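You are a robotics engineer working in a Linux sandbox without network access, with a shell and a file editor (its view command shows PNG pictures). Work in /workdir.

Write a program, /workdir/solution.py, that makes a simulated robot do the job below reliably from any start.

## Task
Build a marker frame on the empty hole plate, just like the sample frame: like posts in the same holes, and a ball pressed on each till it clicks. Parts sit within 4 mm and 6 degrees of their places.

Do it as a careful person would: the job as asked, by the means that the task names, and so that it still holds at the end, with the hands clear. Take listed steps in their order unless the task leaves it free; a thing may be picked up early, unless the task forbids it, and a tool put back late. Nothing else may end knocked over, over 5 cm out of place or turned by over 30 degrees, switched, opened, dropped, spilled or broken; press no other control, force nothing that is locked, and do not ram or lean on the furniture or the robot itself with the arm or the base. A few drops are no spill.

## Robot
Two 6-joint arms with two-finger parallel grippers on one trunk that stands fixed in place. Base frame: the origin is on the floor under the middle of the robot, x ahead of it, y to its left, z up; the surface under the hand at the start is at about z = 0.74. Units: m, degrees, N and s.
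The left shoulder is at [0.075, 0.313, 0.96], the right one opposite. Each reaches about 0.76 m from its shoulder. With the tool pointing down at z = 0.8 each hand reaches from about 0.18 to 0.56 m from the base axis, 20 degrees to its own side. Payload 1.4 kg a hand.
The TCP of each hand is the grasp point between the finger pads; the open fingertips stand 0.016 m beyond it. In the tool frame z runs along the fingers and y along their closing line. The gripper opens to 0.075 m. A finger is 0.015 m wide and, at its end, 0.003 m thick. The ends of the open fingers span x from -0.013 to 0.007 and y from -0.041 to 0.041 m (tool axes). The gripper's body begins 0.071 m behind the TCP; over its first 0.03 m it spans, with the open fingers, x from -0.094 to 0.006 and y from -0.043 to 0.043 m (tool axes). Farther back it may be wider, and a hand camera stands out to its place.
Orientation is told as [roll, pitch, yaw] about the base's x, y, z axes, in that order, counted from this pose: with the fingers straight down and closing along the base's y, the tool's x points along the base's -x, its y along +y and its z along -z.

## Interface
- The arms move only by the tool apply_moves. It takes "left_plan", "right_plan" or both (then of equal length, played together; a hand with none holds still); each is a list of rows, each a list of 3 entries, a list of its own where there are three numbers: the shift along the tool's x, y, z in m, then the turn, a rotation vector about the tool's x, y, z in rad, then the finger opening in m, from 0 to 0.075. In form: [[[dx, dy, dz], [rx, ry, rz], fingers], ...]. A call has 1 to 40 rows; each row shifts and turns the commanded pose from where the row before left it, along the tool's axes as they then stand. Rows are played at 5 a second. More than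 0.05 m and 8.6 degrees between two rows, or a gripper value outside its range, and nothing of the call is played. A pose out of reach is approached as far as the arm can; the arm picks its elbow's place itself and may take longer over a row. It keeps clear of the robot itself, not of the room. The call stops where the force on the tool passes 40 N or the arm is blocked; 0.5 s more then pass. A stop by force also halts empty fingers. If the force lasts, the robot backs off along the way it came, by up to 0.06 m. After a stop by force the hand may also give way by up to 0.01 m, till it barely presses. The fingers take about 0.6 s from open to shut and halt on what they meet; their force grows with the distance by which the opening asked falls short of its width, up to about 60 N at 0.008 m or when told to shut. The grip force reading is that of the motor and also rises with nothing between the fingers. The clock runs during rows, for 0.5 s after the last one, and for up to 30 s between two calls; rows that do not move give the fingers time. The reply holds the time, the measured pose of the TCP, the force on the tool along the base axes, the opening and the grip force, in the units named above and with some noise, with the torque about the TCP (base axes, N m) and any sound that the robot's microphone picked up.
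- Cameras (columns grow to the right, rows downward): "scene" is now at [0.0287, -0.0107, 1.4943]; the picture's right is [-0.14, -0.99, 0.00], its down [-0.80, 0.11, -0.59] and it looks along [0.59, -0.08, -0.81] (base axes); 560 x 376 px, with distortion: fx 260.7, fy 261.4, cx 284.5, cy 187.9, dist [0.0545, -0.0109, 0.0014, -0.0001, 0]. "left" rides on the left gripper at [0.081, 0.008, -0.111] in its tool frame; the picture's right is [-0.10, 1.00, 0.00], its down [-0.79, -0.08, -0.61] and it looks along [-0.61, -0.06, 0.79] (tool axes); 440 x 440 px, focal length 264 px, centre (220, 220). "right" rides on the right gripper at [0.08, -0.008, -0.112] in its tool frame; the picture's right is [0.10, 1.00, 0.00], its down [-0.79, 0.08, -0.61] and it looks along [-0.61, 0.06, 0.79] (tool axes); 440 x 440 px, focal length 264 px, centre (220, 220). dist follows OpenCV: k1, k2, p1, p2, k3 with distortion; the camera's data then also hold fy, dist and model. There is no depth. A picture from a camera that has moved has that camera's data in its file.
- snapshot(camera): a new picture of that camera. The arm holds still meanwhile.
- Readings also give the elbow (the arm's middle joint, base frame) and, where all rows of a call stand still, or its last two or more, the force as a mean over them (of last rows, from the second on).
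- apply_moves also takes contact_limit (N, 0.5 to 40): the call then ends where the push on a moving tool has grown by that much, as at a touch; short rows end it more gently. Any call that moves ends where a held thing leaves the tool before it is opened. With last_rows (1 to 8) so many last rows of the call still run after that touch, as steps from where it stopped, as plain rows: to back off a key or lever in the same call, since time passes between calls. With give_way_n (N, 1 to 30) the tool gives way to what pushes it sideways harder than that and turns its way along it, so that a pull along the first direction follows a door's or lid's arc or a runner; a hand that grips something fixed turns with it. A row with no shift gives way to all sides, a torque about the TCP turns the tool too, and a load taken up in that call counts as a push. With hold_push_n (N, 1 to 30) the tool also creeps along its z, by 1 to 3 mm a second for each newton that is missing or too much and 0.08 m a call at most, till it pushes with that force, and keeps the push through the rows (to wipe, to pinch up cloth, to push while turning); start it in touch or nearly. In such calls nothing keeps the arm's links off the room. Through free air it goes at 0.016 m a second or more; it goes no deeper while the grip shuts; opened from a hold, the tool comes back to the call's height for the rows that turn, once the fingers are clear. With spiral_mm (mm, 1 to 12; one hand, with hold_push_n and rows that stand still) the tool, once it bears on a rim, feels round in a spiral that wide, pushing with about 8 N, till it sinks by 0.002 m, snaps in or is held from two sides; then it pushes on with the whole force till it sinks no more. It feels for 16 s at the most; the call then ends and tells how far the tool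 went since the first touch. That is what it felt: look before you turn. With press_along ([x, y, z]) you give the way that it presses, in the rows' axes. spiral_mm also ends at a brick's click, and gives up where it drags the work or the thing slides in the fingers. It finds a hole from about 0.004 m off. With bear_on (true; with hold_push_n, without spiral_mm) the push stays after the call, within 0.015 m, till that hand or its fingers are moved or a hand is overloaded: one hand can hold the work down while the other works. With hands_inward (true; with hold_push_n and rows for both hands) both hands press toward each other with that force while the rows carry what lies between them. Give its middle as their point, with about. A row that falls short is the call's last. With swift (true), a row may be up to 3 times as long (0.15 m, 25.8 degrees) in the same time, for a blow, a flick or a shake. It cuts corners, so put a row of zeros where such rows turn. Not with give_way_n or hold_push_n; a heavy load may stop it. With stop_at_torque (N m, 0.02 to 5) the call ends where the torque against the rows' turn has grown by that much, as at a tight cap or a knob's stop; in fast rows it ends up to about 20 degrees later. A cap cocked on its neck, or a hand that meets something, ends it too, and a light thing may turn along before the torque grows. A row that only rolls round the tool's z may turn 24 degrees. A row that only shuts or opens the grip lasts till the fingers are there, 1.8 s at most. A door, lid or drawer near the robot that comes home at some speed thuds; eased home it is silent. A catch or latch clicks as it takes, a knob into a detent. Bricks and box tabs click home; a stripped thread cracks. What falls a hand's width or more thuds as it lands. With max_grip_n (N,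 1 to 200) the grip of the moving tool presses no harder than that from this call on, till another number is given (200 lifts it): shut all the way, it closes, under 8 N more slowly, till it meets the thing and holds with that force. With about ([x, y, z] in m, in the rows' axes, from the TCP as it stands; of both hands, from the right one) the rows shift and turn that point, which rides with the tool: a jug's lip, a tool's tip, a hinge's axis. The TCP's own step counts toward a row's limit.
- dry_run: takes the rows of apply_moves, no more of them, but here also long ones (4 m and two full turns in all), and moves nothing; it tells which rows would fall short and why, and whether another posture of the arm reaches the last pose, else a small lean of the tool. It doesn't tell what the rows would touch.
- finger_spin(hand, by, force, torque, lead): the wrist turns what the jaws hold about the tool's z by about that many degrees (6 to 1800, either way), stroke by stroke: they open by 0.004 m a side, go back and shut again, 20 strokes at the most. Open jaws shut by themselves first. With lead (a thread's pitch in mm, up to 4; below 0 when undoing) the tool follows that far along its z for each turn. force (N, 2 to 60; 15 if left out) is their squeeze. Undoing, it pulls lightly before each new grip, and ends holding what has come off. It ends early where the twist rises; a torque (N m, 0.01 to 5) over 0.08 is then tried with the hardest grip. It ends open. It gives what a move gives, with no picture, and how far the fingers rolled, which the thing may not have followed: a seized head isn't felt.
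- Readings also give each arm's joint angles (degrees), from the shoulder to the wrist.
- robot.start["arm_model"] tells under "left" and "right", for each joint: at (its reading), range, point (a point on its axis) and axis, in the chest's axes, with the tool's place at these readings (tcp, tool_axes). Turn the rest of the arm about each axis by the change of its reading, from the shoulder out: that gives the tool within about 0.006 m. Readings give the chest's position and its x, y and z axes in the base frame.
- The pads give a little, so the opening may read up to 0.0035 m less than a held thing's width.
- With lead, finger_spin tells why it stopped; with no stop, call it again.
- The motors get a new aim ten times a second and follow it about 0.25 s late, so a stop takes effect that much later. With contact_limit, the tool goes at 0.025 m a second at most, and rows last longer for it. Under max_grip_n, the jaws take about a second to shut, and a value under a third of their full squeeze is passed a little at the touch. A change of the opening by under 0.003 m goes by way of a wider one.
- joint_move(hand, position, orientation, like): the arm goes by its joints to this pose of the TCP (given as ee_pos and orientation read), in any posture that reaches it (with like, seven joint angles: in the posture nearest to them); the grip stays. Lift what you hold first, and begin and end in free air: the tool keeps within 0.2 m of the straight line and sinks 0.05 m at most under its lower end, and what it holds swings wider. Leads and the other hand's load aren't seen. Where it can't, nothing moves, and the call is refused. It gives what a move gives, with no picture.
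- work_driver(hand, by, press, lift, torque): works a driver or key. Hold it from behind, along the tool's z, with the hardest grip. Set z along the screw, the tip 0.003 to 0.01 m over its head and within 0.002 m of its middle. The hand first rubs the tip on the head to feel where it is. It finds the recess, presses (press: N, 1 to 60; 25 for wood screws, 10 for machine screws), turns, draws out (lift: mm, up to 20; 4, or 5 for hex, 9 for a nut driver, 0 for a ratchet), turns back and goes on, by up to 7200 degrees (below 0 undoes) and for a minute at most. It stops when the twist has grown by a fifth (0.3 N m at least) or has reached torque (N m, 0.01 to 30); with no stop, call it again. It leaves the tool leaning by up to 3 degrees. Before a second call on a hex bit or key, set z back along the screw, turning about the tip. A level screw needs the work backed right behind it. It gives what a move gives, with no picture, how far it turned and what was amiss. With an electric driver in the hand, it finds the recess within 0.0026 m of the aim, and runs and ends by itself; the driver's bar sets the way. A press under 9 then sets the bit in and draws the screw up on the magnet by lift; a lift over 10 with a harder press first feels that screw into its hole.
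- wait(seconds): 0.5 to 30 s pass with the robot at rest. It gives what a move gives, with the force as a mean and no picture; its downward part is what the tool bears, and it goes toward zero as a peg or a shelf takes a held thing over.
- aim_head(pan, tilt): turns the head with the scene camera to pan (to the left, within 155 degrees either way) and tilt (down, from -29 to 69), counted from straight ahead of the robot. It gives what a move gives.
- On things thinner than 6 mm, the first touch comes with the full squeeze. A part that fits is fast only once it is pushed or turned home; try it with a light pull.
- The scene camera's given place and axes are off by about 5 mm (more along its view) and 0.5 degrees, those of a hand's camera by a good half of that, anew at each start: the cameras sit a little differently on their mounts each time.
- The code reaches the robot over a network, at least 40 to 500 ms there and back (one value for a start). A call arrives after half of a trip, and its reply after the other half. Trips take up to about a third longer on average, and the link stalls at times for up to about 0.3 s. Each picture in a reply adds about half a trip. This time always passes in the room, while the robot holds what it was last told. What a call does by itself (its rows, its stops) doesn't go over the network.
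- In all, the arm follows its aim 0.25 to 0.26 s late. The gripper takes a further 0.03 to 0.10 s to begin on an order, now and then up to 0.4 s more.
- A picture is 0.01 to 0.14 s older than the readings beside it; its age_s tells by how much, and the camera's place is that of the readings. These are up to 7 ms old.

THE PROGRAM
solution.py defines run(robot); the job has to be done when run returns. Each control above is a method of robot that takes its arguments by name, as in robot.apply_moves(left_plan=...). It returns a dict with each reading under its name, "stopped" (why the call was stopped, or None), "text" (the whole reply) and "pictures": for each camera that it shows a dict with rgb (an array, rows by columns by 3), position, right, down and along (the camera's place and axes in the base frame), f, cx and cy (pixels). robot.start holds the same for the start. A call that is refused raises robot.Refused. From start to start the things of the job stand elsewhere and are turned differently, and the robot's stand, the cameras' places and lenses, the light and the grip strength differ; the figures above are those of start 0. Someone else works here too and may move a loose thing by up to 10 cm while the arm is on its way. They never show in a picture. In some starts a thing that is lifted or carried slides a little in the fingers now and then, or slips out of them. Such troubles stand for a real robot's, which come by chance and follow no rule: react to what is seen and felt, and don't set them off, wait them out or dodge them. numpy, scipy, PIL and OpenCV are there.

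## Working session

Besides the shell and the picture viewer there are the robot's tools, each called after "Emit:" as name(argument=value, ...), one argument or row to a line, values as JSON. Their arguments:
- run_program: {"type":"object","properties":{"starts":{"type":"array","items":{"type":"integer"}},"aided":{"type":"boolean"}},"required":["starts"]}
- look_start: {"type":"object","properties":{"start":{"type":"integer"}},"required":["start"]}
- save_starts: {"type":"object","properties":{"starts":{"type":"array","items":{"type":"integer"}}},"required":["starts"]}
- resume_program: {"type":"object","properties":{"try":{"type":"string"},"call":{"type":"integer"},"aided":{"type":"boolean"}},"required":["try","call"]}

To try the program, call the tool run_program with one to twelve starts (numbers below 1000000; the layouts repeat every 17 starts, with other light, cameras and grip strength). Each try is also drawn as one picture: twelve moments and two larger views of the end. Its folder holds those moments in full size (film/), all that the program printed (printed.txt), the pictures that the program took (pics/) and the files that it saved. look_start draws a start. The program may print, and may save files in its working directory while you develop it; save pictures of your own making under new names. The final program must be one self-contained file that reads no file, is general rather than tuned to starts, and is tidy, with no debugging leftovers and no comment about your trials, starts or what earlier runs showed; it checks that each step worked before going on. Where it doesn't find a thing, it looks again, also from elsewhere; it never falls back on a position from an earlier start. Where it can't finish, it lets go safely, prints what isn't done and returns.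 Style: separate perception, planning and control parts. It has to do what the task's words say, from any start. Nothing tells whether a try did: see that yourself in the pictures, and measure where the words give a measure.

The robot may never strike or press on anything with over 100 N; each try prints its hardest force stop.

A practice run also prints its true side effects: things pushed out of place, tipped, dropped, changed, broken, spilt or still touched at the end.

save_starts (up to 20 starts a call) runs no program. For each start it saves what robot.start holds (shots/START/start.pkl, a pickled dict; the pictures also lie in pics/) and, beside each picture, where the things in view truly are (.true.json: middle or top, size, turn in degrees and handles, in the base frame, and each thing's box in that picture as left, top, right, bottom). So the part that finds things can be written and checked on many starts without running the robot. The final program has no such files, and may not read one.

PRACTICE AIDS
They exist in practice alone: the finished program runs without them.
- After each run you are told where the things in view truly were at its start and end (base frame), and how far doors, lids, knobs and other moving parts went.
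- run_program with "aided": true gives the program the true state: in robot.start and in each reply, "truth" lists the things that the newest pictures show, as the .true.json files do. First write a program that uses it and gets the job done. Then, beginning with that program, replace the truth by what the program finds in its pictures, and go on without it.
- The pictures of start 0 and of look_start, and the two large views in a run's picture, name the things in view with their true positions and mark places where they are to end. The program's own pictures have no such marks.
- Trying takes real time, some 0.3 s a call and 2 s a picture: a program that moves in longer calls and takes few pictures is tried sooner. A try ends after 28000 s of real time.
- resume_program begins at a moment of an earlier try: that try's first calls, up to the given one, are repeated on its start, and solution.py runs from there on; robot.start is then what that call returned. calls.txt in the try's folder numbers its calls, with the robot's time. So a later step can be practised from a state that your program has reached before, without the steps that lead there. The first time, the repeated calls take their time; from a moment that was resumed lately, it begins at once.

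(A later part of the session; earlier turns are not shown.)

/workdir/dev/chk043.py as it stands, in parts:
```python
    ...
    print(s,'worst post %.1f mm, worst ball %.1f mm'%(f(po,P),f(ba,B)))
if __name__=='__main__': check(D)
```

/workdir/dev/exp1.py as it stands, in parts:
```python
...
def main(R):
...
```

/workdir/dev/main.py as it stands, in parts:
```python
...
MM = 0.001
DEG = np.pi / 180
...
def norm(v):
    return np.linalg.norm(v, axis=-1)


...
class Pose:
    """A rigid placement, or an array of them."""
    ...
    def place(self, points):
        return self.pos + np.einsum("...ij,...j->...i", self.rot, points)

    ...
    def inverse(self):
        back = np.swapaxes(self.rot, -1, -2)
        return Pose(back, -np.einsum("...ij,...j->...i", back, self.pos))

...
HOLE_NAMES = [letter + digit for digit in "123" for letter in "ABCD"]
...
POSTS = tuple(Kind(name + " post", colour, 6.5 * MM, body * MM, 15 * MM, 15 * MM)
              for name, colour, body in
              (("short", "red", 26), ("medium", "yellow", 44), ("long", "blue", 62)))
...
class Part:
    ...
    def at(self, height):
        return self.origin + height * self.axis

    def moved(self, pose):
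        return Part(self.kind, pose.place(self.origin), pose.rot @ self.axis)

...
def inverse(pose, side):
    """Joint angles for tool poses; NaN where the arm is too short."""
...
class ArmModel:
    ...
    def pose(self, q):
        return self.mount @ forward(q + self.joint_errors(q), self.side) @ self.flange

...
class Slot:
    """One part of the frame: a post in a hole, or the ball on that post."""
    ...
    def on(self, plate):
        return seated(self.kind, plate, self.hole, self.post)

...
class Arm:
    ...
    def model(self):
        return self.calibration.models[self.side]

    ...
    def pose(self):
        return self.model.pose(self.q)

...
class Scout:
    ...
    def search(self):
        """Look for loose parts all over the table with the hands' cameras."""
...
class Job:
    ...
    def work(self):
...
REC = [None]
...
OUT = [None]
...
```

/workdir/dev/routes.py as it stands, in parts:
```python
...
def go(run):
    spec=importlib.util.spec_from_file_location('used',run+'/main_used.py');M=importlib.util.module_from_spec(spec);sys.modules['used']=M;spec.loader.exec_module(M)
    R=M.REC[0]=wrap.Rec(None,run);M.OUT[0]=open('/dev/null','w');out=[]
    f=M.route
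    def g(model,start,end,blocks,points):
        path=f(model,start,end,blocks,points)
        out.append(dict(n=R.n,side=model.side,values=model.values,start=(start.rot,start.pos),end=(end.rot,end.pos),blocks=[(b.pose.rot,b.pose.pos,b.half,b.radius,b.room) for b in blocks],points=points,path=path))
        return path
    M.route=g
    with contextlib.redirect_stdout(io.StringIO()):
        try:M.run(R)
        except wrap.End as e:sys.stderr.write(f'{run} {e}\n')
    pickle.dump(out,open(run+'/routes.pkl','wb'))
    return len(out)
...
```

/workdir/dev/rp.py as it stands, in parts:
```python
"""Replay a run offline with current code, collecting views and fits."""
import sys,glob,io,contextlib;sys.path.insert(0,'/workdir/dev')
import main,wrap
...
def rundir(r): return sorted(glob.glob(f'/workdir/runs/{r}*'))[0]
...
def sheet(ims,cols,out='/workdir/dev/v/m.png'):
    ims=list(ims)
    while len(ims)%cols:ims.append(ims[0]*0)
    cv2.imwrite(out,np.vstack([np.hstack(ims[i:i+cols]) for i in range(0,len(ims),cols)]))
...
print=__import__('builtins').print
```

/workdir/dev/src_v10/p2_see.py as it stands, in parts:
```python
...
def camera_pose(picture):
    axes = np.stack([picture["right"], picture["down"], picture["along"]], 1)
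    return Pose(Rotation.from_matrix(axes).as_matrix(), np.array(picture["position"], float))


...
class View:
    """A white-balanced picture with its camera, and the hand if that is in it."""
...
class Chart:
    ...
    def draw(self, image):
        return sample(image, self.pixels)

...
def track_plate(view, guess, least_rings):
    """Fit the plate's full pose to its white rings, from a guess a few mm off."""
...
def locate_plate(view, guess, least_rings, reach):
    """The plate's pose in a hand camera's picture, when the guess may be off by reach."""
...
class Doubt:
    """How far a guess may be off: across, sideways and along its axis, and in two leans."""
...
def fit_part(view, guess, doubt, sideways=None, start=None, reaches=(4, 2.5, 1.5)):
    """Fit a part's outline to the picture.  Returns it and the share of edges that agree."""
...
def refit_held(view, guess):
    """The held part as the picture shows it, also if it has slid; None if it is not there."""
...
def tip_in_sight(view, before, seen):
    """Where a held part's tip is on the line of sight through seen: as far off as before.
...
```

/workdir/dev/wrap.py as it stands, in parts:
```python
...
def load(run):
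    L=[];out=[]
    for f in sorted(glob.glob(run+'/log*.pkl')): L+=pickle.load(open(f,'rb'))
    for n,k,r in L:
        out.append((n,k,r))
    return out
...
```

```bash
cd /workdir && sed -n 1,262p src/p3_plan.py
```

```text
# =============================================================================
# Planning: what is where, and room for the hand
# =============================================================================

@dataclass(frozen=True, eq=False)
class Block:
    """Something in the way: a rounded rectangle, from the floor up to its pose."""
    pose: Pose
    half: np.ndarray
    radius: float = 0.0
    room: float = 10 * MM    # how far the hand would like to keep from it

    @classmethod
    def around(cls, part):
        radius = part.kind.radius
        low, high = part.at(radius - part.kind.below), part.at(part.kind.above - radius)
        middle, run = (low + high) / 2, high - low
        pose = level_pose(*middle[:2], max(low[Z], high[Z]) + radius, np.arctan2(run[Y], run[X]))
        return cls(pose, np.array([norm(run[:2]) / 2, 0]), radius, 18 * MM)

    def gaps(self, points):
        local = (points - self.pose.pos) @ self.pose.rot
        x, y = np.abs(local[..., X]) - self.half[X], np.abs(local[..., Y]) - self.half[Y]
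        beside = np.hypot(np.maximum(x, 0), np.maximum(y, 0)) - self.radius
        above = local[..., Z]
        return np.where(np.minimum(beside, above) > 0, np.hypot(beside, above), np.maximum(beside, above))


TABLE = Block(level_pose(0.57, 0, TABLE_Z, 0), np.array([0.5, 0.7]))
ROBOT_BODY = Block(level_pose(-0.03, 0, 0.89, 0), np.array([0.2, 0.5]), room=28 * MM)

# Points on the motor that stands out from the wrist and does not roll with the tool.
WRIST_MOTOR = np.array([[x, 35 * np.sin(angle), 35 * np.cos(angle)] for x in (-102, -82, -60)
                        for angle in spread(120 * DEG, 30 * DEG)]) * MM


def least_gaps(blocks, poses, points):
    """For each pose and block, how near these points of the tool come to it."""
    placed = poses.place_all(points)
    reach = norm(points).max() + 0.05
    gaps = [block.gaps(placed).min(-1) if block.gaps(poses.pos).min() < reach
            else np.full(poses.pos.shape[:-1], 0.05) for block in blocks]
    return np.stack(gaps, -1)


@lru_cache
def hand_points(opening):
    """Points on the skin of the fingers, the gripper's body and its camera."""
    half = []
    for z in np.array([16, 8, 1, -6, -16, -26, -37, -48, -60]) * MM:
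        far, thickness = np.interp(z, FINGER_Z, FINGER_FAR_X), np.interp(z, FINGER_Z, FINGER_THICKNESS)
        xs = np.linspace(far, FINGER_NEAR_X, 2 + int((FINGER_NEAR_X - far) / (14 * MM)))
        half.append(grid_of(xs, opening / 2 + np.array([0, thickness]), [z]))
    half.append(grid_of([-98 * MM, -86 * MM], opening / 2 + np.array([0, 14, 28]) * MM, [-55 * MM]))
    half.append(grid_of(np.linspace(-97, 9, 7), [9, 28, 47], [-70]) * MM)
    half.append(grid_of([-97, 9], [9, 28, 47], [-90, -110]) * MM)
    half.append(grid_of([25, 45], [8], [-122]) * MM)
    half += [grid_of([x], [9, 26], [z]) * MM for x, z in ((66, -117), (79, -107), (93, -98), (108, -118), (85, -139))]
    half = np.vstack(half)
    return np.vstack([half, half * [1, -1, 1]])


def hand_gaps(blocks, model, q, points):
    """For each posture and block, how near these points of the tool, or the wrist's motor, come to it."""
    poses = model.pose(q)
    unrolled = Pose(poses.rot @ turn_about(Z, model.side * q[:, 5]), poses.place(-WRIST_TO_TCP))
    return np.minimum(least_gaps(blocks, poses, points), least_gaps(blocks, unrolled, WRIST_MOTOR))


def part_points(part):
    """Points on the skin of a part."""
    first, second = across(part.axis)
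    ring = np.array([first, second, -first, -second]) * part.kind.radius
    heights = np.linspace(-part.kind.below, part.kind.body, 5)
    return (part.origin + heights[:, None, None] * part.axis + ring).reshape(-1, 3)


@dataclass(frozen=True)
class Slot:
    """One part of the frame: a post in a hole, or the ball on that post."""
    kind: Kind
    hole: int
    post: Kind

    def __str__(self):
        return f"{self.kind.name} at {HOLE_NAMES[self.hole]}"

    def on(self, plate):
        return seated(self.kind, plate, self.hole, self.post)

    @property
    def base(self):
        return Slot(self.post, self.hole, self.post)


@dataclass(frozen=True)
class Layout:
    """Where everything on the table is."""
    table: Block
    plate: Pose
    sample: Pose
    slots: tuple
    filled: frozenset = frozenset()
    loose: tuple = ()
    holders: tuple = ()
    clutter: tuple = ()

    @property
    def plates(self):
        return self.plate, self.sample

    @property
    def missing(self):
        return [slot for slot in self.slots if slot not in self.filled]

    def mounted(self, but=None):
        return ([slot.on(self.sample) for slot in self.slots]
                + [slot.on(self.plate) for slot in self.filled if slot != but])

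    def slabs(self):
        return ([Block(plate_middle(plate), PLATE_HALF) for plate in self.plates]
                + [Block(holder, HOLDER_HALF) for holder in self.holders])

    def walls(self):
        """Behind and beside the table there may be walls."""
        ways = np.array([[1, 0], [0, 1], [0, -1]]) * (self.table.half + 1)
        return [Block(self.table.pose.shifted([*way, 1]), np.ones(2), room=20 * MM) for way in ways]

    def blocks(self, but=None):
        """Everything that is in the way, but for one loose part or filled slot."""
        parts = [part for part in self.loose if part is not but] + self.mounted(but)
        return [TABLE, ROBOT_BODY, *self.walls(), *self.slabs(), *(Block(*patch) for patch in self.clutter),
                *map(Block.around, parts)]

    def on_table(self, part):
        return covers(self.table.pose, self.table.half, part.middle, -25 * MM)

    def support(self, point):
        """The height of what a part at this place rests on."""
        return max([TABLE_Z] + [slab.pose.pos[Z] for slab in self.slabs() if covers(slab.pose, slab.half, point)])


# =============================================================================
# Planning: grips and stances
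# =============================================================================

SPINS = np.arange(0, 360, 6) * DEG
LEANS = np.arange(-39, 52, 3) * DEG
SQUARE = np.array([0, 180]) * DEG
CAMERA_IN_TOOL = np.array([81, 0, -111]) * MM
LOOK_LIFT = 75 * MM
IMPOSSIBLE = 1000.0


@dataclass(frozen=True, eq=False)
class Stance:
    """A pose of the tool at a part, and that part in the tool frame."""
    cost: float
    tool: Pose
    grip: Part


def cost_of(option):
    return option.cost


def pick_opening(grip):
    return 2 * (grip.kind.radius + abs(grip.origin[Y])) + 20 * MM


def tilt_of(grip):
    """How far the tool leans when the gripped part is upright."""
    return np.arctan2(-grip.axis[X], -grip.axis[Z])


@lru_cache
def upright_grips(kind):
    """An upright part in the tool frame, for each lean of the tool."""
    pad = np.array([-1, 0, 4] if kind is BALL else [2, 0, 10]) * MM
    tilts = np.r_[-10:35:5, 33:54:3, 53:63:2] * DEG
    usual = max(kind.body / 2 + 1 * MM, kind.body - 16 * MM)
    heights = np.where(tilts < 52 * DEG, usual, kind.body - 7 * MM) * (kind is not BALL)
    return [Part(kind, pad - axis * height, axis) for axis, height in zip(UP @ tool_rotation(tilts, 0.0), heights)]


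def hanging(grip):
    """A gripped post after it has slid down till the fingertips are on its stud."""
    slide = grip.kind.body + 3 * MM - dot(FINGER_TIP - grip.origin, grip.axis)
    return replace(grip, origin=grip.at(-slide)) if slide > 7 * MM else grip


def stance_costs(model, poses, grip, blocks):
    """For tool poses with this grip: how much the hand lacks ease, room and sight of the part."""
    q = model.joints(poses)
    possible = in_range(q) & in_range(model.joints(poses.shifted(LOOK_LIFT * UP)), 3 * DEG)
    possible &= poses.rot[:, Z, Z] < -0.4
    costs = np.full(len(q), IMPOSSIBLE)
    if not possible.any():
        return costs
    poses, q = poses[possible], q[possible]
    gaps = hand_gaps(blocks, model, q, hand_points(round(pick_opening(grip), 3)))
    wanted = np.array([block.room for block in blocks])
    crowding = np.sum((np.maximum(wanted - gaps, 0) / (5 * MM)) ** 2, -1)
    crowding += 16 * ramp(gaps[:, [block is not TABLE for block in blocks]].min(-1), 6 * MM, 1 * MM)
    crowding[np.any(gaps < wanted / 7, -1)] = IMPOSSIBLE
    sight_lines = np.linspace([grip.tip, grip.origin], [CAMERA_IN_TOOL] * 2, 14)[2:].reshape(-1, 3)
    parts = [block for block in blocks if block.radius] or [ROBOT_BODY]
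    hidden = 5 * ramp(least_gaps(parts, poses, sight_lines).min(-1), 9 * MM, 2 * MM)
    strain = ((q[:, 5] / (80 * DEG)) ** 2 + ((q[:, 4] - np.pi / 2) / (45 * DEG)) ** 2
              + 2 * ramp(q[:, 2], 65 * DEG, 34 * DEG) + 2 * ramp(range_left(q), 8 * DEG, 0)
              + 30 * poses.rot[:, Z, Y] ** 2)
    costs[possible] = np.minimum(crowding + hidden + strain, IMPOSSIBLE)
    return costs


def upright_stance(model, grip, part, blocks):
    """The best of the tool poses that put the gripped part where an upright part is."""
    rot = tool_rotation(tilt_of(grip), 0.0)
    rot = turn_about(Z, SPINS) @ turn_between(rot @ grip.axis, UP) @ rot
    poses = Pose(rot, part.origin - rot @ grip.origin)
    costs = stance_costs(model, poses, grip, blocks)
    return Stance(costs.min(), poses[costs.argmin()], grip)


def lying_stances(model, part, blocks, skews, aside=0.0):
    """Ways to grip a lying part, with the tool's yaw off the part's heading by one of the skews.

    A ball's middle then sits so far aside from the tool's middle plane.
    """
    lean, skew = grid_of(LEANS, skews).T
    rot = tool_rotation(lean, np.arctan2(part.axis[Y], part.axis[X]) + skew)
    if part.kind is BALL:
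        pad, spot = np.array([1.5 * MM, aside, 8.5 * MM]), part.origin
    else:
        pad, spot = np.array([3.5, 0, 13]) * MM, part.at(part.kind.body - 6 * MM)
    poses = Pose(rot, spot - rot @ pad)
    costs = stance_costs(model, poses, Part(part.kind, pad), blocks) + (10 if aside else 25) * np.sin(skew) ** 2
    sight_line = np.linspace(pad, CAMERA_IN_TOOL, 30)[:8]
    costs += 15 * ramp(least_gaps(blocks, poses, sight_line).min(-1), 0.9 * part.kind.radius, 0)
    costs += 9 * ramp(lean, 39 * DEG, 51 * DEG) ** 2    # the camera comes near the table
    return [Stance(costs[index], poses[index], part.moved(poses[index].inverse()))
            for index in np.flatnonzero(costs < IMPOSSIBLE)]


def ways_to_take(model, part, blocks):
    """The stances from which a part can be gripped.  A lying ball may also be taken askew or endwise."""
    if part.upright:
        return [upright_stance(model, grip, part, blocks) for grip in upright_grips(part.kind)]
    if part.kind is not BALL:
        return lying_stances(model, part, blocks, SQUARE)
    stances = lying_stances(model, part, blocks, np.add.outer(SQUARE, spread(56 * DEG, 8 * DEG)).ravel())
    for sign in (-1, 1):
        stances += lying_stances(model, part, blocks, sign * 90 * DEG + spread(16 * DEG, 4 * DEG), -sign * 4 * MM)
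    return stances


def shifted_to(stance, part):
    """A stance's tool pose, following the part to where it has been found since; a square grip stays square."""
    tool, planned = stance.tool, stance.grip.moved(stance.tool)
    swing = np.arctan2(np.cross(planned.axis, part.axis)[Z], dot(planned.axis[:2], part.axis[:2]))
    if not part.upright and abs(swing) < 15 * DEG and abs(stance.grip.axis[Y]) < 0.2:
        tool = tool.turned(turn_about(Z, swing), planned.middle)
```

```bash
cd /workdir && cat runs/049_start3406/pics/183_left.json; echo; sed -n '/^class View/,/^def /p' src/p2_see.py | head -120; sed -n '/^class Doubt/,/^def measure_resting/p' src/p2_see.py | head -170; grep -n "def camera_pose" -A6 src/*.py; grep -n "^def \|^class \|    def " src/p1_kin.py
```

```text
{"position": [0.4918, 0.0911, 0.8928], "right": [0.5977, 0.7981, 0.076], "down": [0.1301, -0.1902, 0.9731], "along": [0.7912, -0.5717, -0.2175], "f": 264.1, "cx": 220.0, "cy": 220.0, "age_s": 0.118}
class View:
    """A white-balanced picture with its camera, and the hand if that is in it."""

    def __init__(self, picture, camera, table, tool=None, opening=None):
        self.camera, self.tool, self.opening = camera, tool, opening
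        self.focal = np.array([picture["f"], picture.get("fy", picture["f"])])
        self.centre = np.array([picture["cx"], picture["cy"]]) - 0.5
        self.distortion = np.array(picture.get("dist", np.zeros(5)), float)
        self.rgb = (picture["rgb"] * (TABLE_COLOUR / table)).astype(np.float32)
        self.size = np.array(self.rgb.shape[1::-1])

    @property
    def eye(self):
        return self.camera.pos

    def project(self, points):
        local = (points - self.eye) @ self.camera.rot
        flat = local[..., :2] / np.maximum(local[..., 2:], 1e-3)
        if self.distortion.any():
            k1, k2, p1, p2, k3 = self.distortion
            x, y = flat[..., 0], flat[..., 1]
            r2 = np.minimum(x * x + y * y, 4.0)
            radial = 1 + r2 * (k1 + r2 * (k2 + r2 * k3))
            flat = np.stack([x * radial + 2 * p1 * x * y + p2 * (r2 + 2 * x * x),
                             y * radial + 2 * p2 * x * y + p1 * (r2 + 2 * y * y)], -1)
        return flat * self.focal + self.centre

    def rays(self, pixels):
        flat = ((pixels - self.centre) / self.focal).reshape(-1, 1, 2)
        flat = cv2.undistortPoints(flat, np.eye(3), self.distortion).reshape(pixels.shape)
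        return unit(np.concatenate([flat, np.ones_like(flat[..., :1])], -1)) @ self.camera.rot.T

    def at_height(self, points, z):
        """Where the lines of sight through these points come to height z."""
        rays = points - self.eye
        return self.eye + rays * ((z - self.eye[Z]) / np.minimum(rays[..., Z], -1e-4))[..., None]

    def toward_height(self, point, z, flat=0.06):
        """The same for one point; but a line of sight that falls by only about flat tells less, and moves it less."""
        ray = unit(point - self.eye)
        return point + ray * (z - point[Z]) * ray[Z] / (ray[Z] ** 2 + flat ** 2)

    def shows(self, points, margin=1.5 * MM):
        """Whether points are in the picture and not behind the hand."""
        pixels = self.project(points)
        shown = np.all((pixels > 3) & (pixels < self.size - 4), axis=-1)
        if self.tool is not None:
            to_tool = self.tool.inverse()
            eye = to_tool.place(self.eye)
            rays = to_tool.place(points) - eye
            depths = np.minimum(np.arange(0.06, 0.175, 0.0025), norm(rays)[..., None])
            along = eye + unit(rays)[..., None, :] * depths[..., None]
            shown &= ~inside_hand(along, self.opening, margin).any(-1)
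        return shown

    @cached_property
    def likeness(self):
        """For each colour that matters, how much every pixel looks like it (0 to 1)."""
        r, g, b = np.moveaxis(self.rgb, -1, 0)
        light = (r + g + b) / 3
        hue = (g - b) / np.maximum(r - b, 0.05)
        scale = np.maximum(light, 0.3)
        warmth, greenness = (r - b) / scale, (g - (r + b) / 2) / scale
        maps = {
            "red": ramp((r - g) / scale, 0.05, 0.4) * ramp(hue, 0.55, 0.35) * ramp(r, 1.15, 0.95),
            "orange": ramp(r - b, 0.4, 0.8) * ramp(hue, 0.2, 0.3) * ramp(hue, 0.65, 0.55),
            "yellow": ramp(warmth, 0.35, 0.65) * ramp(hue, 0.48, 0.6) * ramp(light, 0.12, 0.25),
            "blue": ramp(-warmth, 0.12, 0.5),
            "beige": ramp(warmth, 0.07, 0.13) * ramp(greenness, 0.1, 0.06) * ramp(light, 0.7, 0.95),
            "pale": ramp(greenness, 0.125, 0.06) * ramp(np.abs(warmth), 0.15, 0.08)
            * ramp(light, 0.45, 0.65),
            "green": ramp(greenness, 0.07, 0.12) * ramp(np.abs(warmth), 0.3, 0.15)
            * ramp(light, 0.3, 0.45),
            "dark": ramp(self.rgb.max(-1), 0.6, 0.35),
        }
        glossy = ramp(greenness, 0.08, 0.03) * ramp(np.abs(warmth), 0.25, 0.15) * ramp(light, 0.9, 0.7)
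        maps["plate"] = np.maximum(maps["dark"], glossy)
        return {name: image.astype(np.float32) for name, image in maps.items()}

    @cached_property
    def contrast(self):
        """Linear colour mixes, in which an edge of that colour keeps its exact place."""
        r, g, b = np.moveaxis(self.rgb, -1, 0)
        light = (r + g + b) / 3
        return {"red": r - g, "yellow": (r + g) / 2 - b, "blue": b - r, "dark": -light,
                "white": self.rgb.min(-1),
                "any": np.stack([light, r + b - 2 * g, 1.2 * (r - b)], -1)}


class Chart:
    """A picture redrawn on a level plane, as if seen from straight above."""

    def __init__(self, view, low, high, cell, z):
        self.low, self.cell = np.array(low[:2]), cell
        xs, ys = np.meshgrid(np.arange(low[X], high[X], cell), np.arange(low[Y], high[Y], cell))
        self.points = np.stack([xs, ys, np.full_like(xs, z)], -1)
        self.pixels = view.project(self.points)
        step = 1 if view.tool is None else 4
        shown = view.shows(self.points[::step, ::step], 3 * MM).astype(np.float32)
        self.shown = cv2.resize(shown, xs.shape[::-1], interpolation=cv2.INTER_LINEAR)

    def draw(self, image):
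        return sample(image, self.pixels)

    def read(self, drawing, points):
        return sample(drawing, (points[..., :2] - self.low) / self.cell)

    def offsets(self, reach):
        """The (x, y) places of the cells of a square filter."""
        steps = spread(reach, self.cell)
        return np.stack(np.meshgrid(steps, steps), -1)


def contrast_filter(inside, outside):
class Doubt:
    """How far a guess may be off: across, sideways and along its axis, and in two leans."""
    shift: tuple
    lean: tuple


def fit_part(view, guess, doubt, sideways=None, start=None, reaches=(4, 2.5, 1.5)):
    """Fit a part's outline to the picture.  Returns it and the share of edges that agree."""
    sideways = across(guess.axis)[0] if sideways is None else sideways
    forth = unit(np.cross(sideways, guess.axis))
    frame = np.array([forth, np.cross(guess.axis, forth), guess.axis])
    shift, lean = np.array(doubt.shift), np.array(doubt.lean)
    viewpoint = dot(view.eye - guess.origin, guess.axis)

    def placed(values):
        return Part(guess.kind, guess.origin + (values[:3] * shift) @ frame,
                    unit(guess.axis + (values[3:5] * lean) @ frame[:2]))

    values = np.zeros(6)
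    if start is not None:
        values[:3] = frame @ (start.origin - guess.origin) / shift
        values[3:5] = frame[:2] @ start.axis / max(dot(start.axis, guess.axis), 0.3) / lean
    for reach in reaches:
        part = placed(values)
        seen, normals, usable, found = [], [], [], []
        for contrast, points, tangents, inner in outline(view.eye, part, viewpoint):
            pixels = view.project(points)
            normal = unit((view.project(points + 1e-4 * tangents) - pixels)[:, ::-1] * [1, -1])
            normal *= np.sign(dot(normal, pixels - view.project(inner)))[:, None]
            offset, there = find_edges(view, contrast, pixels, normal, reach)
            seen.append(pixels + normal * offset[:, None])
            normals.append(normal)
            found.append(there)
            shown = view.shows(points, 1.2 * MM) & clear_of_itself(view.eye, part, contrast, points)
            usable.append(shown & (there | (contrast != "dark")))
        seen, normals, usable, found = map(np.concatenate, (seen, normals, usable, found))
        good = usable & found
        if good.sum() < 6:
            return guess, 0.0

        def gaps(trial):
            points = np.vstack([piece[1] for piece in outline(view.eye, placed(trial), viewpoint)])
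            fringe = 0.15 * trial[5] - GLOW if guess.kind is BALL else COLOUR_FRINGE + 0.3 * trial[5]
            return dot(view.project(points[good]) - seen[good], normals[good]) - fringe

        def misfit(trial):
            gap = gaps(trial)
            softened = gap / (1 + (gap / (0.35 * reach)) ** 2) ** 0.4
            return np.concatenate([softened / (0.2 * np.sqrt(good.sum() / 8)), trial])

        values = least_squares(misfit, values, diff_step=None, method="lm").x
    return placed(values), np.sum(np.abs(gaps(values)) < 0.7) / usable.sum()


def measure_resting(view, part):
src/p2_see.py:16:def camera_pose(picture):
src/p2_see.py-17-    axes = np.stack([picture["right"], picture["down"], picture["along"]], 1)
src/p2_see.py-18-    return Pose(Rotation.from_matrix(axes).as_matrix(), np.array(picture["position"], float))
src/p2_see.py-19-
src/p2_see.py-20-
src/p2_see.py-21-def sample(image, pixels, outside=0.0):
src/p2_see.py-22-    """Interpolated values of an image at any array of (column, row) places."""
16:def tool_rotation(tilt, yaw):
21:def shoulder_of(side):
25:def bearing(side, point):
31:def forward(q, side):
46:def inverse(pose, side):
65:def range_left(q):
70:def in_range(q, slack=0.0):
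74:def jacobian(q, side, point):
82:def blend(q, joint_doubt, pose, turn_doubt, side):
91:def weight_torques(q):
103:def sliding_lag(q):
111:class ArmModel:
123:    def typical(cls, side):
130:    def mount(self):
135:    def flange(self):
138:    def joint_errors(self, q):
141:    def pose(self, q):
144:    def joints(self, pose):
```

```bash
cd /workdir && sed -n '/^def outline/,/^class Doubt/p' src/p2_see.py; cat > dev/t_3406.py <<'EOF'
import sys,json;sys.path.insert(0,'/workdir/dev')
from rp import *
import pickle,os
def state():
    R=main.REC[0]=wrap.Rec(None,rundir('050_start3406'),145); main.OUT[0]=open('/dev/null','w')
    job=Job(R)
    try: job.work()
    except wrap.End: pass
    main.REC[0]=None
    return job
if not os.path.exists('/workdir/dev/s3406.pkl'):
    job=state(); arm=job.scout.arms[1]; out=[]
    for n in (178,183,185,191,194,199,203,206,208,211,213,215,217,219,224,228):
        p=json.load(open(f'/workdir/runs/049_start3406/pics/{n}_left.json')); p['rgb']=cv2.imread(f'/workdir/runs/049_start3406/pics/{n}_left.png')[...,::-1].copy()
        read=camera_pose(p)@arm.given_camera.inverse()
        q=inverse(read,1); tool=arm.model.pose(q)
        out.append((n,p,(tool.rot,tool.pos)))
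    L=job.scout.layout
    pickle.dump((out,(arm.camera.rot,arm.camera.pos),arm.table,(L.plate.rot,L.plate.pos),(arm.held.origin,arm.held.axis)),open('/workdir/dev/s3406.pkl','wb'))
out,cam,table,plate,held=pickle.load(open('/workdir/dev/s3406.pkl','rb'))
cam,plate,held=Pose(*cam),Pose(*plate),Part(POSTS[2],*held)
slot=Slot(POSTS[2],HOLE_NAMES.index('C3'),POSTS[2])
V=[(n,View(p,Pose(*t)@cam,table,Pose(*t),0.0115)) for n,p,t in out]
if __name__=='__main__':
  ims=[]
  for n,view in V[1:]:
    guess=held.moved(view.tool)
    sight=track_plate(view,plate,2) or locate_plate(view,plate,4,15*MM)
    pl=sight.pose if sight else plate
    p0,a0=fit_part(view, guess, Doubt((3 * MM, 1 * MM, 3 * MM), (1 * DEG, 0.5 * DEG)), view.tool.rot[:,Y])
    part=refit_held(view,guess)
    best=max(((fit_part(view,replace(guess,origin=guess.at(-s*MM)),Doubt((3*MM,1*MM,3*MM),(6*DEG,1*DEG)),view.tool.rot[:,Y]),s) for s in range(0,24,3)),key=lambda f:f[0][1])
    (b,ab),s=best
    if part is not None:
        tip=tip_in_sight(view,guess.tip,part.tip); held=replace(guess,origin=guess.origin+tip-guess.tip).moved(view.tool.inverse())
    home=slot.on(pl).tip
    print(n,'a0 %.2f'%a0,'believed',(view.tool.place(held.tip)-home)/MM,'best %.2f s=%d'%(ab,s),(b.tip-home)/MM,'tilt %.1f'%(b.tilt/DEG),'top in tool',view.tool.inverse().place(b.at(62*MM))/MM)
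    ims.append(draw(view,[held.moved(view.tool),b],guess.at(5*MM),half=110,sc=2,plate=pl))
  sheet(ims[:12],4)
EOF
time python3 dev/t_3406.py
```

```text
def outline(eye, part, viewpoint):
    """The edges of a part as (contrast, points, tangents, a point on their bright side).

    Which edges there are follows from viewpoint, the eye's height along the part's axis.
    """
    kind = part.kind
    whole, flanks = np.linspace(-65, 65, 11), [-70, -56, -42, 42, 56, 70]
    if kind is BALL:
        ray = part.origin - eye
        shrink = kind.radius / norm(ray)
        limb = arc(part.origin - unit(ray) * kind.radius * shrink,
                   kind.radius * np.sqrt(1 - shrink ** 2), *across(unit(ray)),
                   np.arange(40) * 9 * DEG)
        neck = -np.sqrt(kind.radius ** 2 - SOCKET_RADIUS ** 2)
        sides, rim = cylinder_outline(eye, part, -kind.below, neck, SOCKET_RADIUS)
        inner = part.at((neck - kind.below) / 2)
        return [("any", *limb, part.origin), ("dark", *sides, inner),
                ("dark", *rim(-kind.below, viewpoint < -kind.below, whole), inner),
                ("dark", *rim(neck, False, whole[2:-2]), part.at(-2 * kind.below))]
    sides, rim = cylinder_outline(eye, part, 0, kind.body, kind.radius)
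    over, under = viewpoint > kind.body, viewpoint < 0
    pieces = [(*sides, part.middle),
              (*rim(BEVEL, under, flanks if under else whole), part.middle),
              (*rim(kind.body - BEVEL, over, flanks if over else whole), part.middle)]
    return [(kind.colour, *piece) for piece in pieces]


def clear_of_itself(eye, part, contrast, points):
    """Whether points of a ball's outline are not hidden by its own sphere or socket."""
    if part.kind is not BALL:
        return np.ones(len(points), bool)
    offsets = points - part.origin
    if contrast == "any":
        return angle_between(offsets, -part.axis) > 44 * DEG
    rays = unit(points - eye)
    behind = dot(offsets, rays)
    return (behind < -1 * MM) | (norm(offsets - rays * behind[:, None]) > BALL.radius + 1.2 * MM)


def find_edges(view, contrast, pixels, normals, reach):
    """Along each normal: how far off the strongest fitting edge lies, and if there is one."""
    steps = spread(reach + 1.5, 0.25)
    profile = sample(view.contrast[contrast], pixels[:, None] + normals[:, None] * steps[:, None])
    fall = profile[:, :-4] - profile[:, 4:]
    energy = norm(fall) if contrast == "any" else np.maximum(fall, 0)
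    steps = steps[2:-2]
    peak = np.argmax(energy * np.exp(-0.5 * (steps / (reach + 0.5)) ** 2) * (np.abs(steps) <= reach), 1)
    strength = energy[np.arange(len(peak)), peak]
    weight = (np.clip(energy - 0.5 * strength[:, None], 0, None) + 1e-9) \
        * (np.abs(steps - steps[peak][:, None]) <= 1.5)
    found = strength > (0.07 if contrast == "dark" else 0.035)
    if contrast == "dark":
        within = pixels + normals * (steps[peak][:, None] - 2)
        found &= sample(view.likeness["dark"], within) > 0.6
    return weight @ steps / weight.sum(1), found


@dataclass(frozen=True)
class Doubt:
183 a0 0.73 believed [-5.89  3.19 31.13] best 0.97 s=12 [-5.57  3.25 17.44] tilt 1.2 top in tool [ 4.54  0.14 10.06]
185 a0 0.72 believed [-2.95  1.56 13.1 ] best 0.94 s=12 [-1.11  0.69  3.51] tilt 3.1 top in tool [ 8.87  0.38 10.43]
191 a0 0.72 believed [ 0.73 -0.71  7.54] best 1.00 s=6 [-0.85  0.57  4.65] tilt 1.4 top in tool [ 6.97  0.19 12.67]
194 a0 0.97 believed [ 4.76 -3.09 15.09] best 1.00 s=3 [ 3.84 -2.41 16.29] tilt 0.4 top in tool [ 7.85  0.1  15.25]
199 a0 0.94 believed [ 3.09 -1.7  15.06] best 0.97 s=0 [ 2.47 -1.19 14.78] tilt 3.2 top in tool [ 5.73 -0.26 18.84]
203 a0 0.94 believed [ 3.1  -2.73 20.91] best 1.00 s=0 [ 2.31 -2.13 21.42] tilt 0.6 top in tool [ 7.48  0.09 15.99]
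206 a0 0.91 believed [ 2.24 -2.39 12.77] best 0.97 s=0 [-0.54 -0.46 14.51] tilt 5.4 top in tool [ 5.27 -0.2  17.58]
208 a0 0.89 believed [ 0.56 -1.6  10.61] best 0.97 s=0 [-1.84 -0.   12.25] tilt 5.3 top in tool [ 5.75 -0.09 17.27]
211 a0 0.91 believed [-4.52  0.78 16.41] best 0.97 s=0 [-7.36  2.77 18.33] tilt 7.5 top in tool [ 4.91 -0.2  18.18]
213 a0 0.86 believed [ 1.35 -1.81 18.84] best 0.97 s=0 [-1.47  0.   20.13] tilt 7.1 top in tool [ 5.14 -0.22 18.29]
215 a0 0.92 believed [ 6.13 -4.44 20.85] best 1.00 s=0 [ 3.69 -2.77 22.8 ] tilt 3.9 top in tool [ 6.71 -0.07 15.94]
217 a0 0.78 believed [ 4.38 -3.59  8.74] best 1.00 s=0 [-0.61 -0.29 12.37] tilt 8.7 top in tool [ 5.42 -0.17 16.79]
219 a0 0.69 believed [ 6.94 -5.38  6.72] best 0.82 s=0 [ 3.45 -3.23  8.47] tilt 8.2 top in tool [ 6.77 -0.2  19.56]
224 a0 0.59 believed [14.08 -9.65  1.68] best 0.67 s=0 [ 8.34 -6.26  5.01] tilt 8.0 top in tool [ 9.3  -0.43 19.08]
228 a0 0.49 believed [ 19.04 -13.11  -2.89] best 0.59 s=6 [ 25.28 -16.84  -3.68] tilt 14.6 top in tool [26.39 -0.02 14.02]
real	0m41.358s
user	0m41.305s
sys	0m0.391s
```

View /workdir/dev/v/m.png

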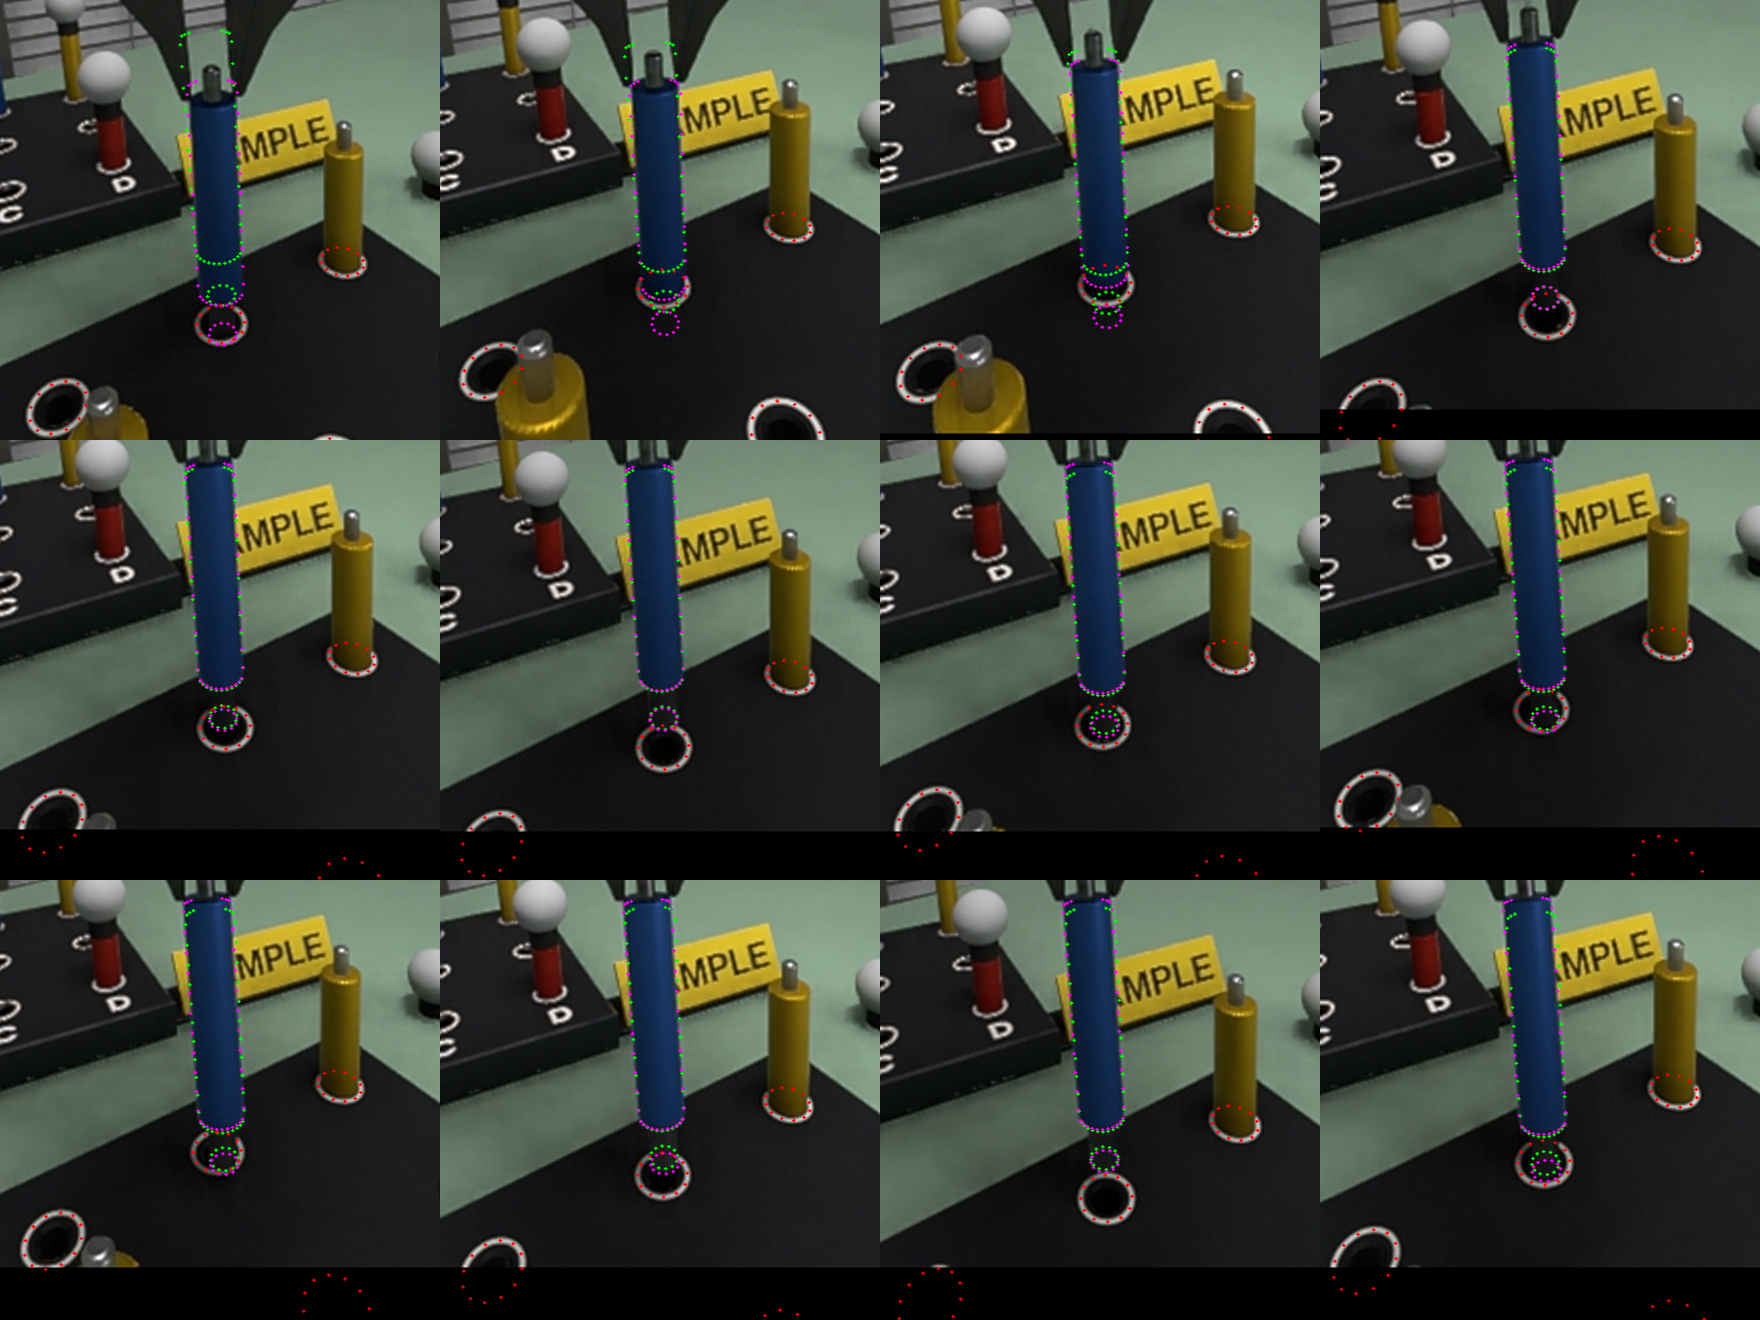

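```bash
cd /workdir && cat > dev/t_refit.py <<'EOF'
import glob,re,numpy as np
A={'post':[],'ball':[]};low=[];fin=[]
for f in sorted(glob.glob('/workdir/runs/0[34]*/notes.txt')):
    kind=None;L=open(f).read().split('\n');last=None
    for i,l in enumerate(L):
        if ' MOVE ' in l: kind='ball' if ' b@' in l else 'post'; k=l.split()[3][0]; mv=l
        m=re.search(r'\] refit ([\d.]+)',l)
        if m and kind:
            a=float(m.group(1));A[kind].append(a)
            if kind=='post' and a<0.86: low.append((f.split('/')[-2],k,l,L[i+1][:90]))
        m=re.search(r'gap \[([^\]]*)\]',l)
        if m and kind=='post' and ' pushed ' in ' '.join(L[i-4:i]):
            g=np.array(m.group(1).split(),float)
            if g[2]<2.5: fin.append((np.linalg.norm(g),f.split('/')[-2],l[:60]))
for k,v in A.items(): print(k,len(v),np.percentile(v,[0.5,1,2,5,10,25,50]))
print(len(low))
for x in low[-70:]: print(*x)
fin.sort(reverse=True);print(len(fin),np.percentile([x[0] for x in fin],[50,90,99]))
for x in fin[:14]: print('%.1f'%x[0],*x[1:])
EOF
python3 dev/t_refit.py; ls runs/04*/log00.pkl | wc -l; ls runs/*/views*.pkl 2>/dev/null | wc -l; cat dev/t_slide.py | head -50; nproc
```

```text
post 2167 [0.5766 0.7    0.75   0.8    0.85   0.92   1.    ]
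ball 2002 [0.52   0.53   0.5502 0.5905 0.64   0.69   0.74  ]
243
039_start650 s [314] refit 0.76  [314]r held [ 0.34 -0.06  0.12] size cue z 0.50 view 75.52 
039_start650 s [323] refit 0.80  [323]r held [-0.05  0.08 -0.02] size cue z 0.31 view 76.82 
039_start650 s [328] refit 0.76  [328]r held [0.02 0.04 0.  ] size cue z 0.28 view 77.28 
040_start650 m [73] refit 0.85  [73]l held [-0.01 -0.03 -0.  ] size cue z -0.10 view 60.04 
040_start650 m [75] refit 0.85  [75]l held [-0.11  0.04 -0.03] size cue z 0.04 view 60.13 
040_start650 l [191] refit 0.84  [191]l held [0.05 0.1  0.02] size cue z 0.65 view 51.41 
040_start650 l [199] refit 0.77  [199]l held [-0.41 -0.11 -0.1 ] size cue z 0.96 view 51.17 
040_start650 l [235] refit 0.85  [235]l held [-0.67  0.03 -0.17] size cue z 2.54 view 43.92 
040_start667 s [170] refit 0.70  [170]r held [ 0.04 -0.33  0.03] size cue z 0.74 view 74.72 
040_start667 l [346] refit 0.84  [346]l held [0.17 0.19 0.05] size cue z -1.13 view 49.76 
040_start684 m [75] refit 0.81  [75]l held [ 0.06 -0.02  0.02] size cue z 2.72 view 59.09 
040_start684 m [84] refit 0.81  [84]l held [0.14 0.03 0.05] size cue z 0.93 view 59.06 
042_start1004 l [141] refit 0.82  [141]l held [-0.39  0.09 -0.13] size cue z 2.27 view 33.02 
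042_start1004 l [221] refit 0.83  [221]l held [-0.2  -0.09 -0.07] size cue z 3.01 view 36.14 
042_start1004 l [225] refit 0.83  [225]l held [-0.46 -0.06 -0.14] size cue z 2.99 view 36.23 
042_start1007 l [170] refit 0.85  [170]l held [0.3  0.1  0.08] size cue z 3.04 view 47.37 
042_start1015 m [64] refit 0.71  [64]l held [-0.23 -0.05 -0.08] size cue z -1.41 view 63.52 
042_start1017 m [147] refit 0.81  [147]r held [-0.13 -0.28 -0.02] size cue z 0.68 view 58.83 
042_start1017 m [152] refit 0.76  [152]r held [-0.    0.03 -0.  ] size cue z 0.27 view 59.45 
042_start1017 m [166] refit 0.76  [166]r held [-0.34 -0.06 -0.1 ] size cue z 0.05 view 59.12 
042_start1017 s [230] refit 0.83  [230]l held [ 0.27 -0.13  0.08] size cue z 0.72 view 76.92 
042_start1018 l [141] refit 0.79  [141]l held [0.11 0.03 0.04] size cue z 2.30 view 29.05 
042_start1018 l [164] refit 0.83  [164]l held [-0.31 -0.07 -0.12] size cue z 2.07 view 29.31 
042_start1019 l [156] refit 0.84  [156]l held [-0.    0.26  0.02] size cue z -1.25 view 50.04 
042_start1019 l [160] refit 0.84  [160]l held [-0.79  0.13 -0.16] size cue z -1.57 view 50.62 
042_start1023 l [152] refit 0.83  [152]l held [-0.08  0.01 -0.02] size cue z 1.90 view 40.14 
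042_start1024 m [68] refit 0.79  [68]l held [ 0.21 -0.11  0.06] size cue z 0.42 view 59.13 
042_start1024 m [75] refit 0.79  [75]l held [-0.02 -0.02 -0.01] size cue z 0.27 view 60.65 
042_start1024 s [134] refit 0.85  [134]l held [-0.41 -0.03 -0.17] size cue z -0.79 view 70.53 
042_start1024 s [136] refit 0.85  [136]l held [-0.   -0.01 -0.  ] size cue z -0.84 view 70.11 
042_start1024 s [156] refit 0.85  [156]l held [-0.2   0.01 -0.08] size cue z -0.98 view 69.59 
042_start1024 s [178] refit 0.85  [178]l held [-0.2   0.04 -0.08] size cue z -0.97 view 70.08 
042_start1024 l [256] refit 0.84  [256]l held [ 0.09 -0.1   0.02] size cue z -0.35 view 47.62 
042_start1024 s [545] refit 0.58  [545]l held [ 0.31 -2.09 -0.06] size cue z 0.67 view 71.59 
042_start1024 s [547] refit 0.58  [547]l held [-0.13 -0.33 -0.07] size cue z 0.51 view 71.79 
042_start1024 s [549] refit 0.56  [549]l held [ 0.29 -1.74 -0.07] size cue z 0.71 view 71.48 
042_start1024 s [551] refit 0.53  [551]l held [ 7.71 -3.17  1.87] size cue z 4.18 view 68.86 
042_start1024 s [558] refit 0.48  [558]l held [ 6.89 -1.02  1.54] size cue z 1.19 view 66.91 
042_start1024 s [560] refit 0.42  [560]l held [ 0.   -2.8  -0.39] size cue z 2.11 view 67.77 
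042_start1024 s [564] refit 0.48  [564]l held [ 4.4  -3.53  0.36] size cue z 4.23 view 66.41 
042_start1024 s [568] refit 0.00  [568]l gap [-2.88  2.51 -3.89]  F=[ 2. -2. -0.] w=11.4 
042_start1024 s [572] refit 0.00  [572]l gap [-3.04  3.12 -2.59]  F=[-4.  2.  0.] w=11.4 
042_start1027 l [222] refit 0.83  [222]l held [-0.72 -0.1  -0.23] size cue z 0.83 view 41.11 
042_start1044 m [129] refit 0.75  [129]l held [-0.09 -0.14 -0.05] size cue z 1.17 view 36.44 
042_start1044 l [223] refit 0.84  [223]l held [-0.4  -0.07 -0.11] size cue z -0.88 view 44.09 
045_start1126 m [65] refit 0.73  [65]l held [ 0.38 -0.05  0.12] size cue z -0.83 view 59.23 
045_start1126 m [67] refit 0.81  [67]l held [ 0.06 -0.    0.02] size cue z 0.25 view 59.24 
045_start1126 m [70] refit 0.82  [70]l held [0.14 0.04 0.05] size cue z 1.10 view 59.88 
045_start1160 m [71] refit 0.84  [71]l held [-0.05  0.11 -0.01] size cue z -0.05 view 59.91 
045_start1160 m [74] refit 0.80  [74]l held [ 0.24 -0.03  0.07] size cue z 1.71 view 59.82 
045_start1160 m [81] refit 0.85  [81]l held [ 0.14 -0.02  0.04] size cue z -0.69 view 59.00 
045_start1160 m [89] refit 0.75  [89]l held [-0.22  0.22 -0.06] size cue z -0.00 view 60.00 
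045_start1160 m [95] refit 0.85  [95]l held [ 0.13 -0.11  0.04] size cue z 0.83 view 59.35 
045_start1160 m [98] refit 0.79  [98]l held [-0.12  0.05 -0.03] size cue z -0.03 view 59.66 
045_start1177 m [64] refit 0.77  [64]l held [ 0.4  -0.12  0.12] size cue z 1.74 view 58.59 
045_start1177 m [66] refit 0.82  [66]l held [-0.05  0.01 -0.01] size cue z 1.51 view 59.04 
045_start1177 m [68] refit 0.85  [68]l held [-0.02 -0.01 -0.01] size cue z 1.00 view 59.96 
045_start1177 m [78] refit 0.77  [78]l held [ 0.24 -0.01  0.08] size cue z 1.66 view 60.28 
045_start1177 m [85] refit 0.82  [85]l held [-0.   -0.05 -0.  ] size cue z 1.52 view 58.95 
046_start1118 s [93] refit 0.73  [93]l held [ 0.25 -0.1   0.12] size cue z 0.31 view 36.44 
046_start1118 l [182] refit 0.83  [182]l held [-0.96 -0.19 -0.35] size cue z 2.47 view 32.94 
046_start1119 m [148] refit 0.82  [148]r held [0.08 0.22 0.01] size cue z -0.60 view 58.09 
046_start1119 m [150] refit 0.81  [150]r held [-0.25 -0.12 -0.07] size cue z 0.29 view 58.16 
046_start1119 m [152] refit 0.81  [152]r held [0.29 0.01 0.08] size cue z 0.49 view 58.99 
046_start1126 m [65] refit 0.84  [65]l held [ 0.29 -0.08  0.09] size cue z 0.35 view 58.83 
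046_start1126 m [69] refit 0.84  [69]l held [0.04 0.   0.01] size cue z 0.28 view 60.50 
046_start1126 m [72] refit 0.77  [72]l held [ 0.21 -0.07  0.06] size cue z 1.55 view 60.58 
046_start1194 m [64] refit 0.81  [64]l held [ 0.28 -0.23  0.07] size cue z 0.58 view 57.62 
046_start1194 m [71] refit 0.81  [71]l held [-0.05  0.1  -0.01] size cue z 0.38 view 59.31 
046_start1194 s [130] refit 0.80  [130]l held [-0.1  -0.13 -0.05] size cue z -0.22 view 67.02 
363 [0.735595   1.56489262 4.79650804]
5.8 030_start123 [220]l gap [-0.88 -1.05 -5.61]  F=[0. 0. 5.] w=11.7 
5.1 042_start1024 [572]l gap [-3.04  3.12 -2.59]  F=[-4.  2.  0.] w=11.4 
5.0 030_start123 [131]l gap [ 4.14 -2.69  1.01]  F=[ 3. -2.  2.] w=11.7 
5.0 046_start1194 [257]l gap [ 0.28  0.86 -4.88]  F=[ 5. -1.  1.] w=11.5 
4.7 042_start1024 [325]l gap [-1.77  0.87 -4.26]  F=[-1.  0.  4.] w=11.4 
4.4 039_start650 [185]l gap [-0.59  0.85 -4.24]  F=[ 3. -2.  2.] w=11.4 
4.2 037_start116 [197]r gap [-4.06  0.86  0.28]  F=[-5. -1. 14.] w=10.2 
4.2 030_start116 [197]r gap [-4.06  0.86  0.28]  F=[-5. -1. 14.] w=10.2 
3.9 045_start1143 [100]l gap [-2.79  1.11  2.47]  F=[-1.  2.  1.] w=11.3 
3.7 046_start1194 [143]l gap [-2.6  -0.04 -2.64]  F=[ 4. -3.  2.] w=11.5 
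3.2 038_start609 [308]r gap [0.71 3.12 0.2 ]  F=[-2. -1.  1.] w=11.5 
3.1 046_start1194 [96]l gap [-2.33  1.56  1.26]  F=[-1.  1.  0.] w=11.5 
3.1 039_start599 [193]l gap [-1.73 -0.42 -2.48]  F=[ 4. -2.  2.] w=11.3 
2.7 030_start123 [217]l gap [-1.77 -1.98 -0.61]  F=[ 3. -2.  3.] w=11.7 
23
46
import sys,json; sys.path.insert(0,'/workdir/dev')
from final_043 import *
run='runs/044_start1118/pics/'
def pic(n):
    p=json.load(open(run+n+'.json')); p['rgb']=cv2.imread(run+n+'.png')[...,::-1].copy(); return p
r=np.array([[-0.10,1,0],[-0.79,-0.08,-0.61],[-0.61,-0.06,0.79]]).T
import pickle
st=json.load(open('start0/pics/000_left.json'))
tool0=Pose(Rotation.from_euler('xyz',[1.2,-1.0,0.8],degrees=True).as_matrix()@TOOL_DOWN,np.array([0.3094,0.5415,0.9613]))
given=tool0.inverse()@camera_pose(st)
p=pic('017_left'); table=table_colour(p['rgb']); tool=camera_pose(p)@given.inverse()
sh=camera_shift(View(p,camera_pose(p),table,tool,0.075)); print('shift',sh)
cam=given.shifted(sh)
kind=POSTS[1]
for n in ['083_left','145_left','148_left','153_left','185_left']:
    p=pic(n); tool=camera_pose(p)@given.inverse(); view=View(p,tool@cam,table,tool,0.0113)
    grip=min(upright_grips(kind),key=lambda g:angle_between(tool.rot@g.axis,UP))
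    guess=grip.moved(tool); part=refit_held(view,guess)
    if part is None: print(n,'none'); continue
    ray=unit(part.tip-view.eye); tip=view.eye+ray*dot(guess.tip-view.eye,ray)
    down=ray*ray[Z]-UP; sunk=dot(tip-guess.tip,down)/dot(down,down)
    print(n,'tilt %.0f'%(tilt_of(grip)/DEG),'apparent',((tip-guess.tip)/MM).round(1),'|down| %.2f sunk %.1f'%(norm(down),sunk/MM),'fit z %.1f'%((part.tip-guess.tip)[Z]/MM),
          'tip z const %.4f slid %.4f'%(tip[Z],guess.tip[Z]-sunk))
2
```

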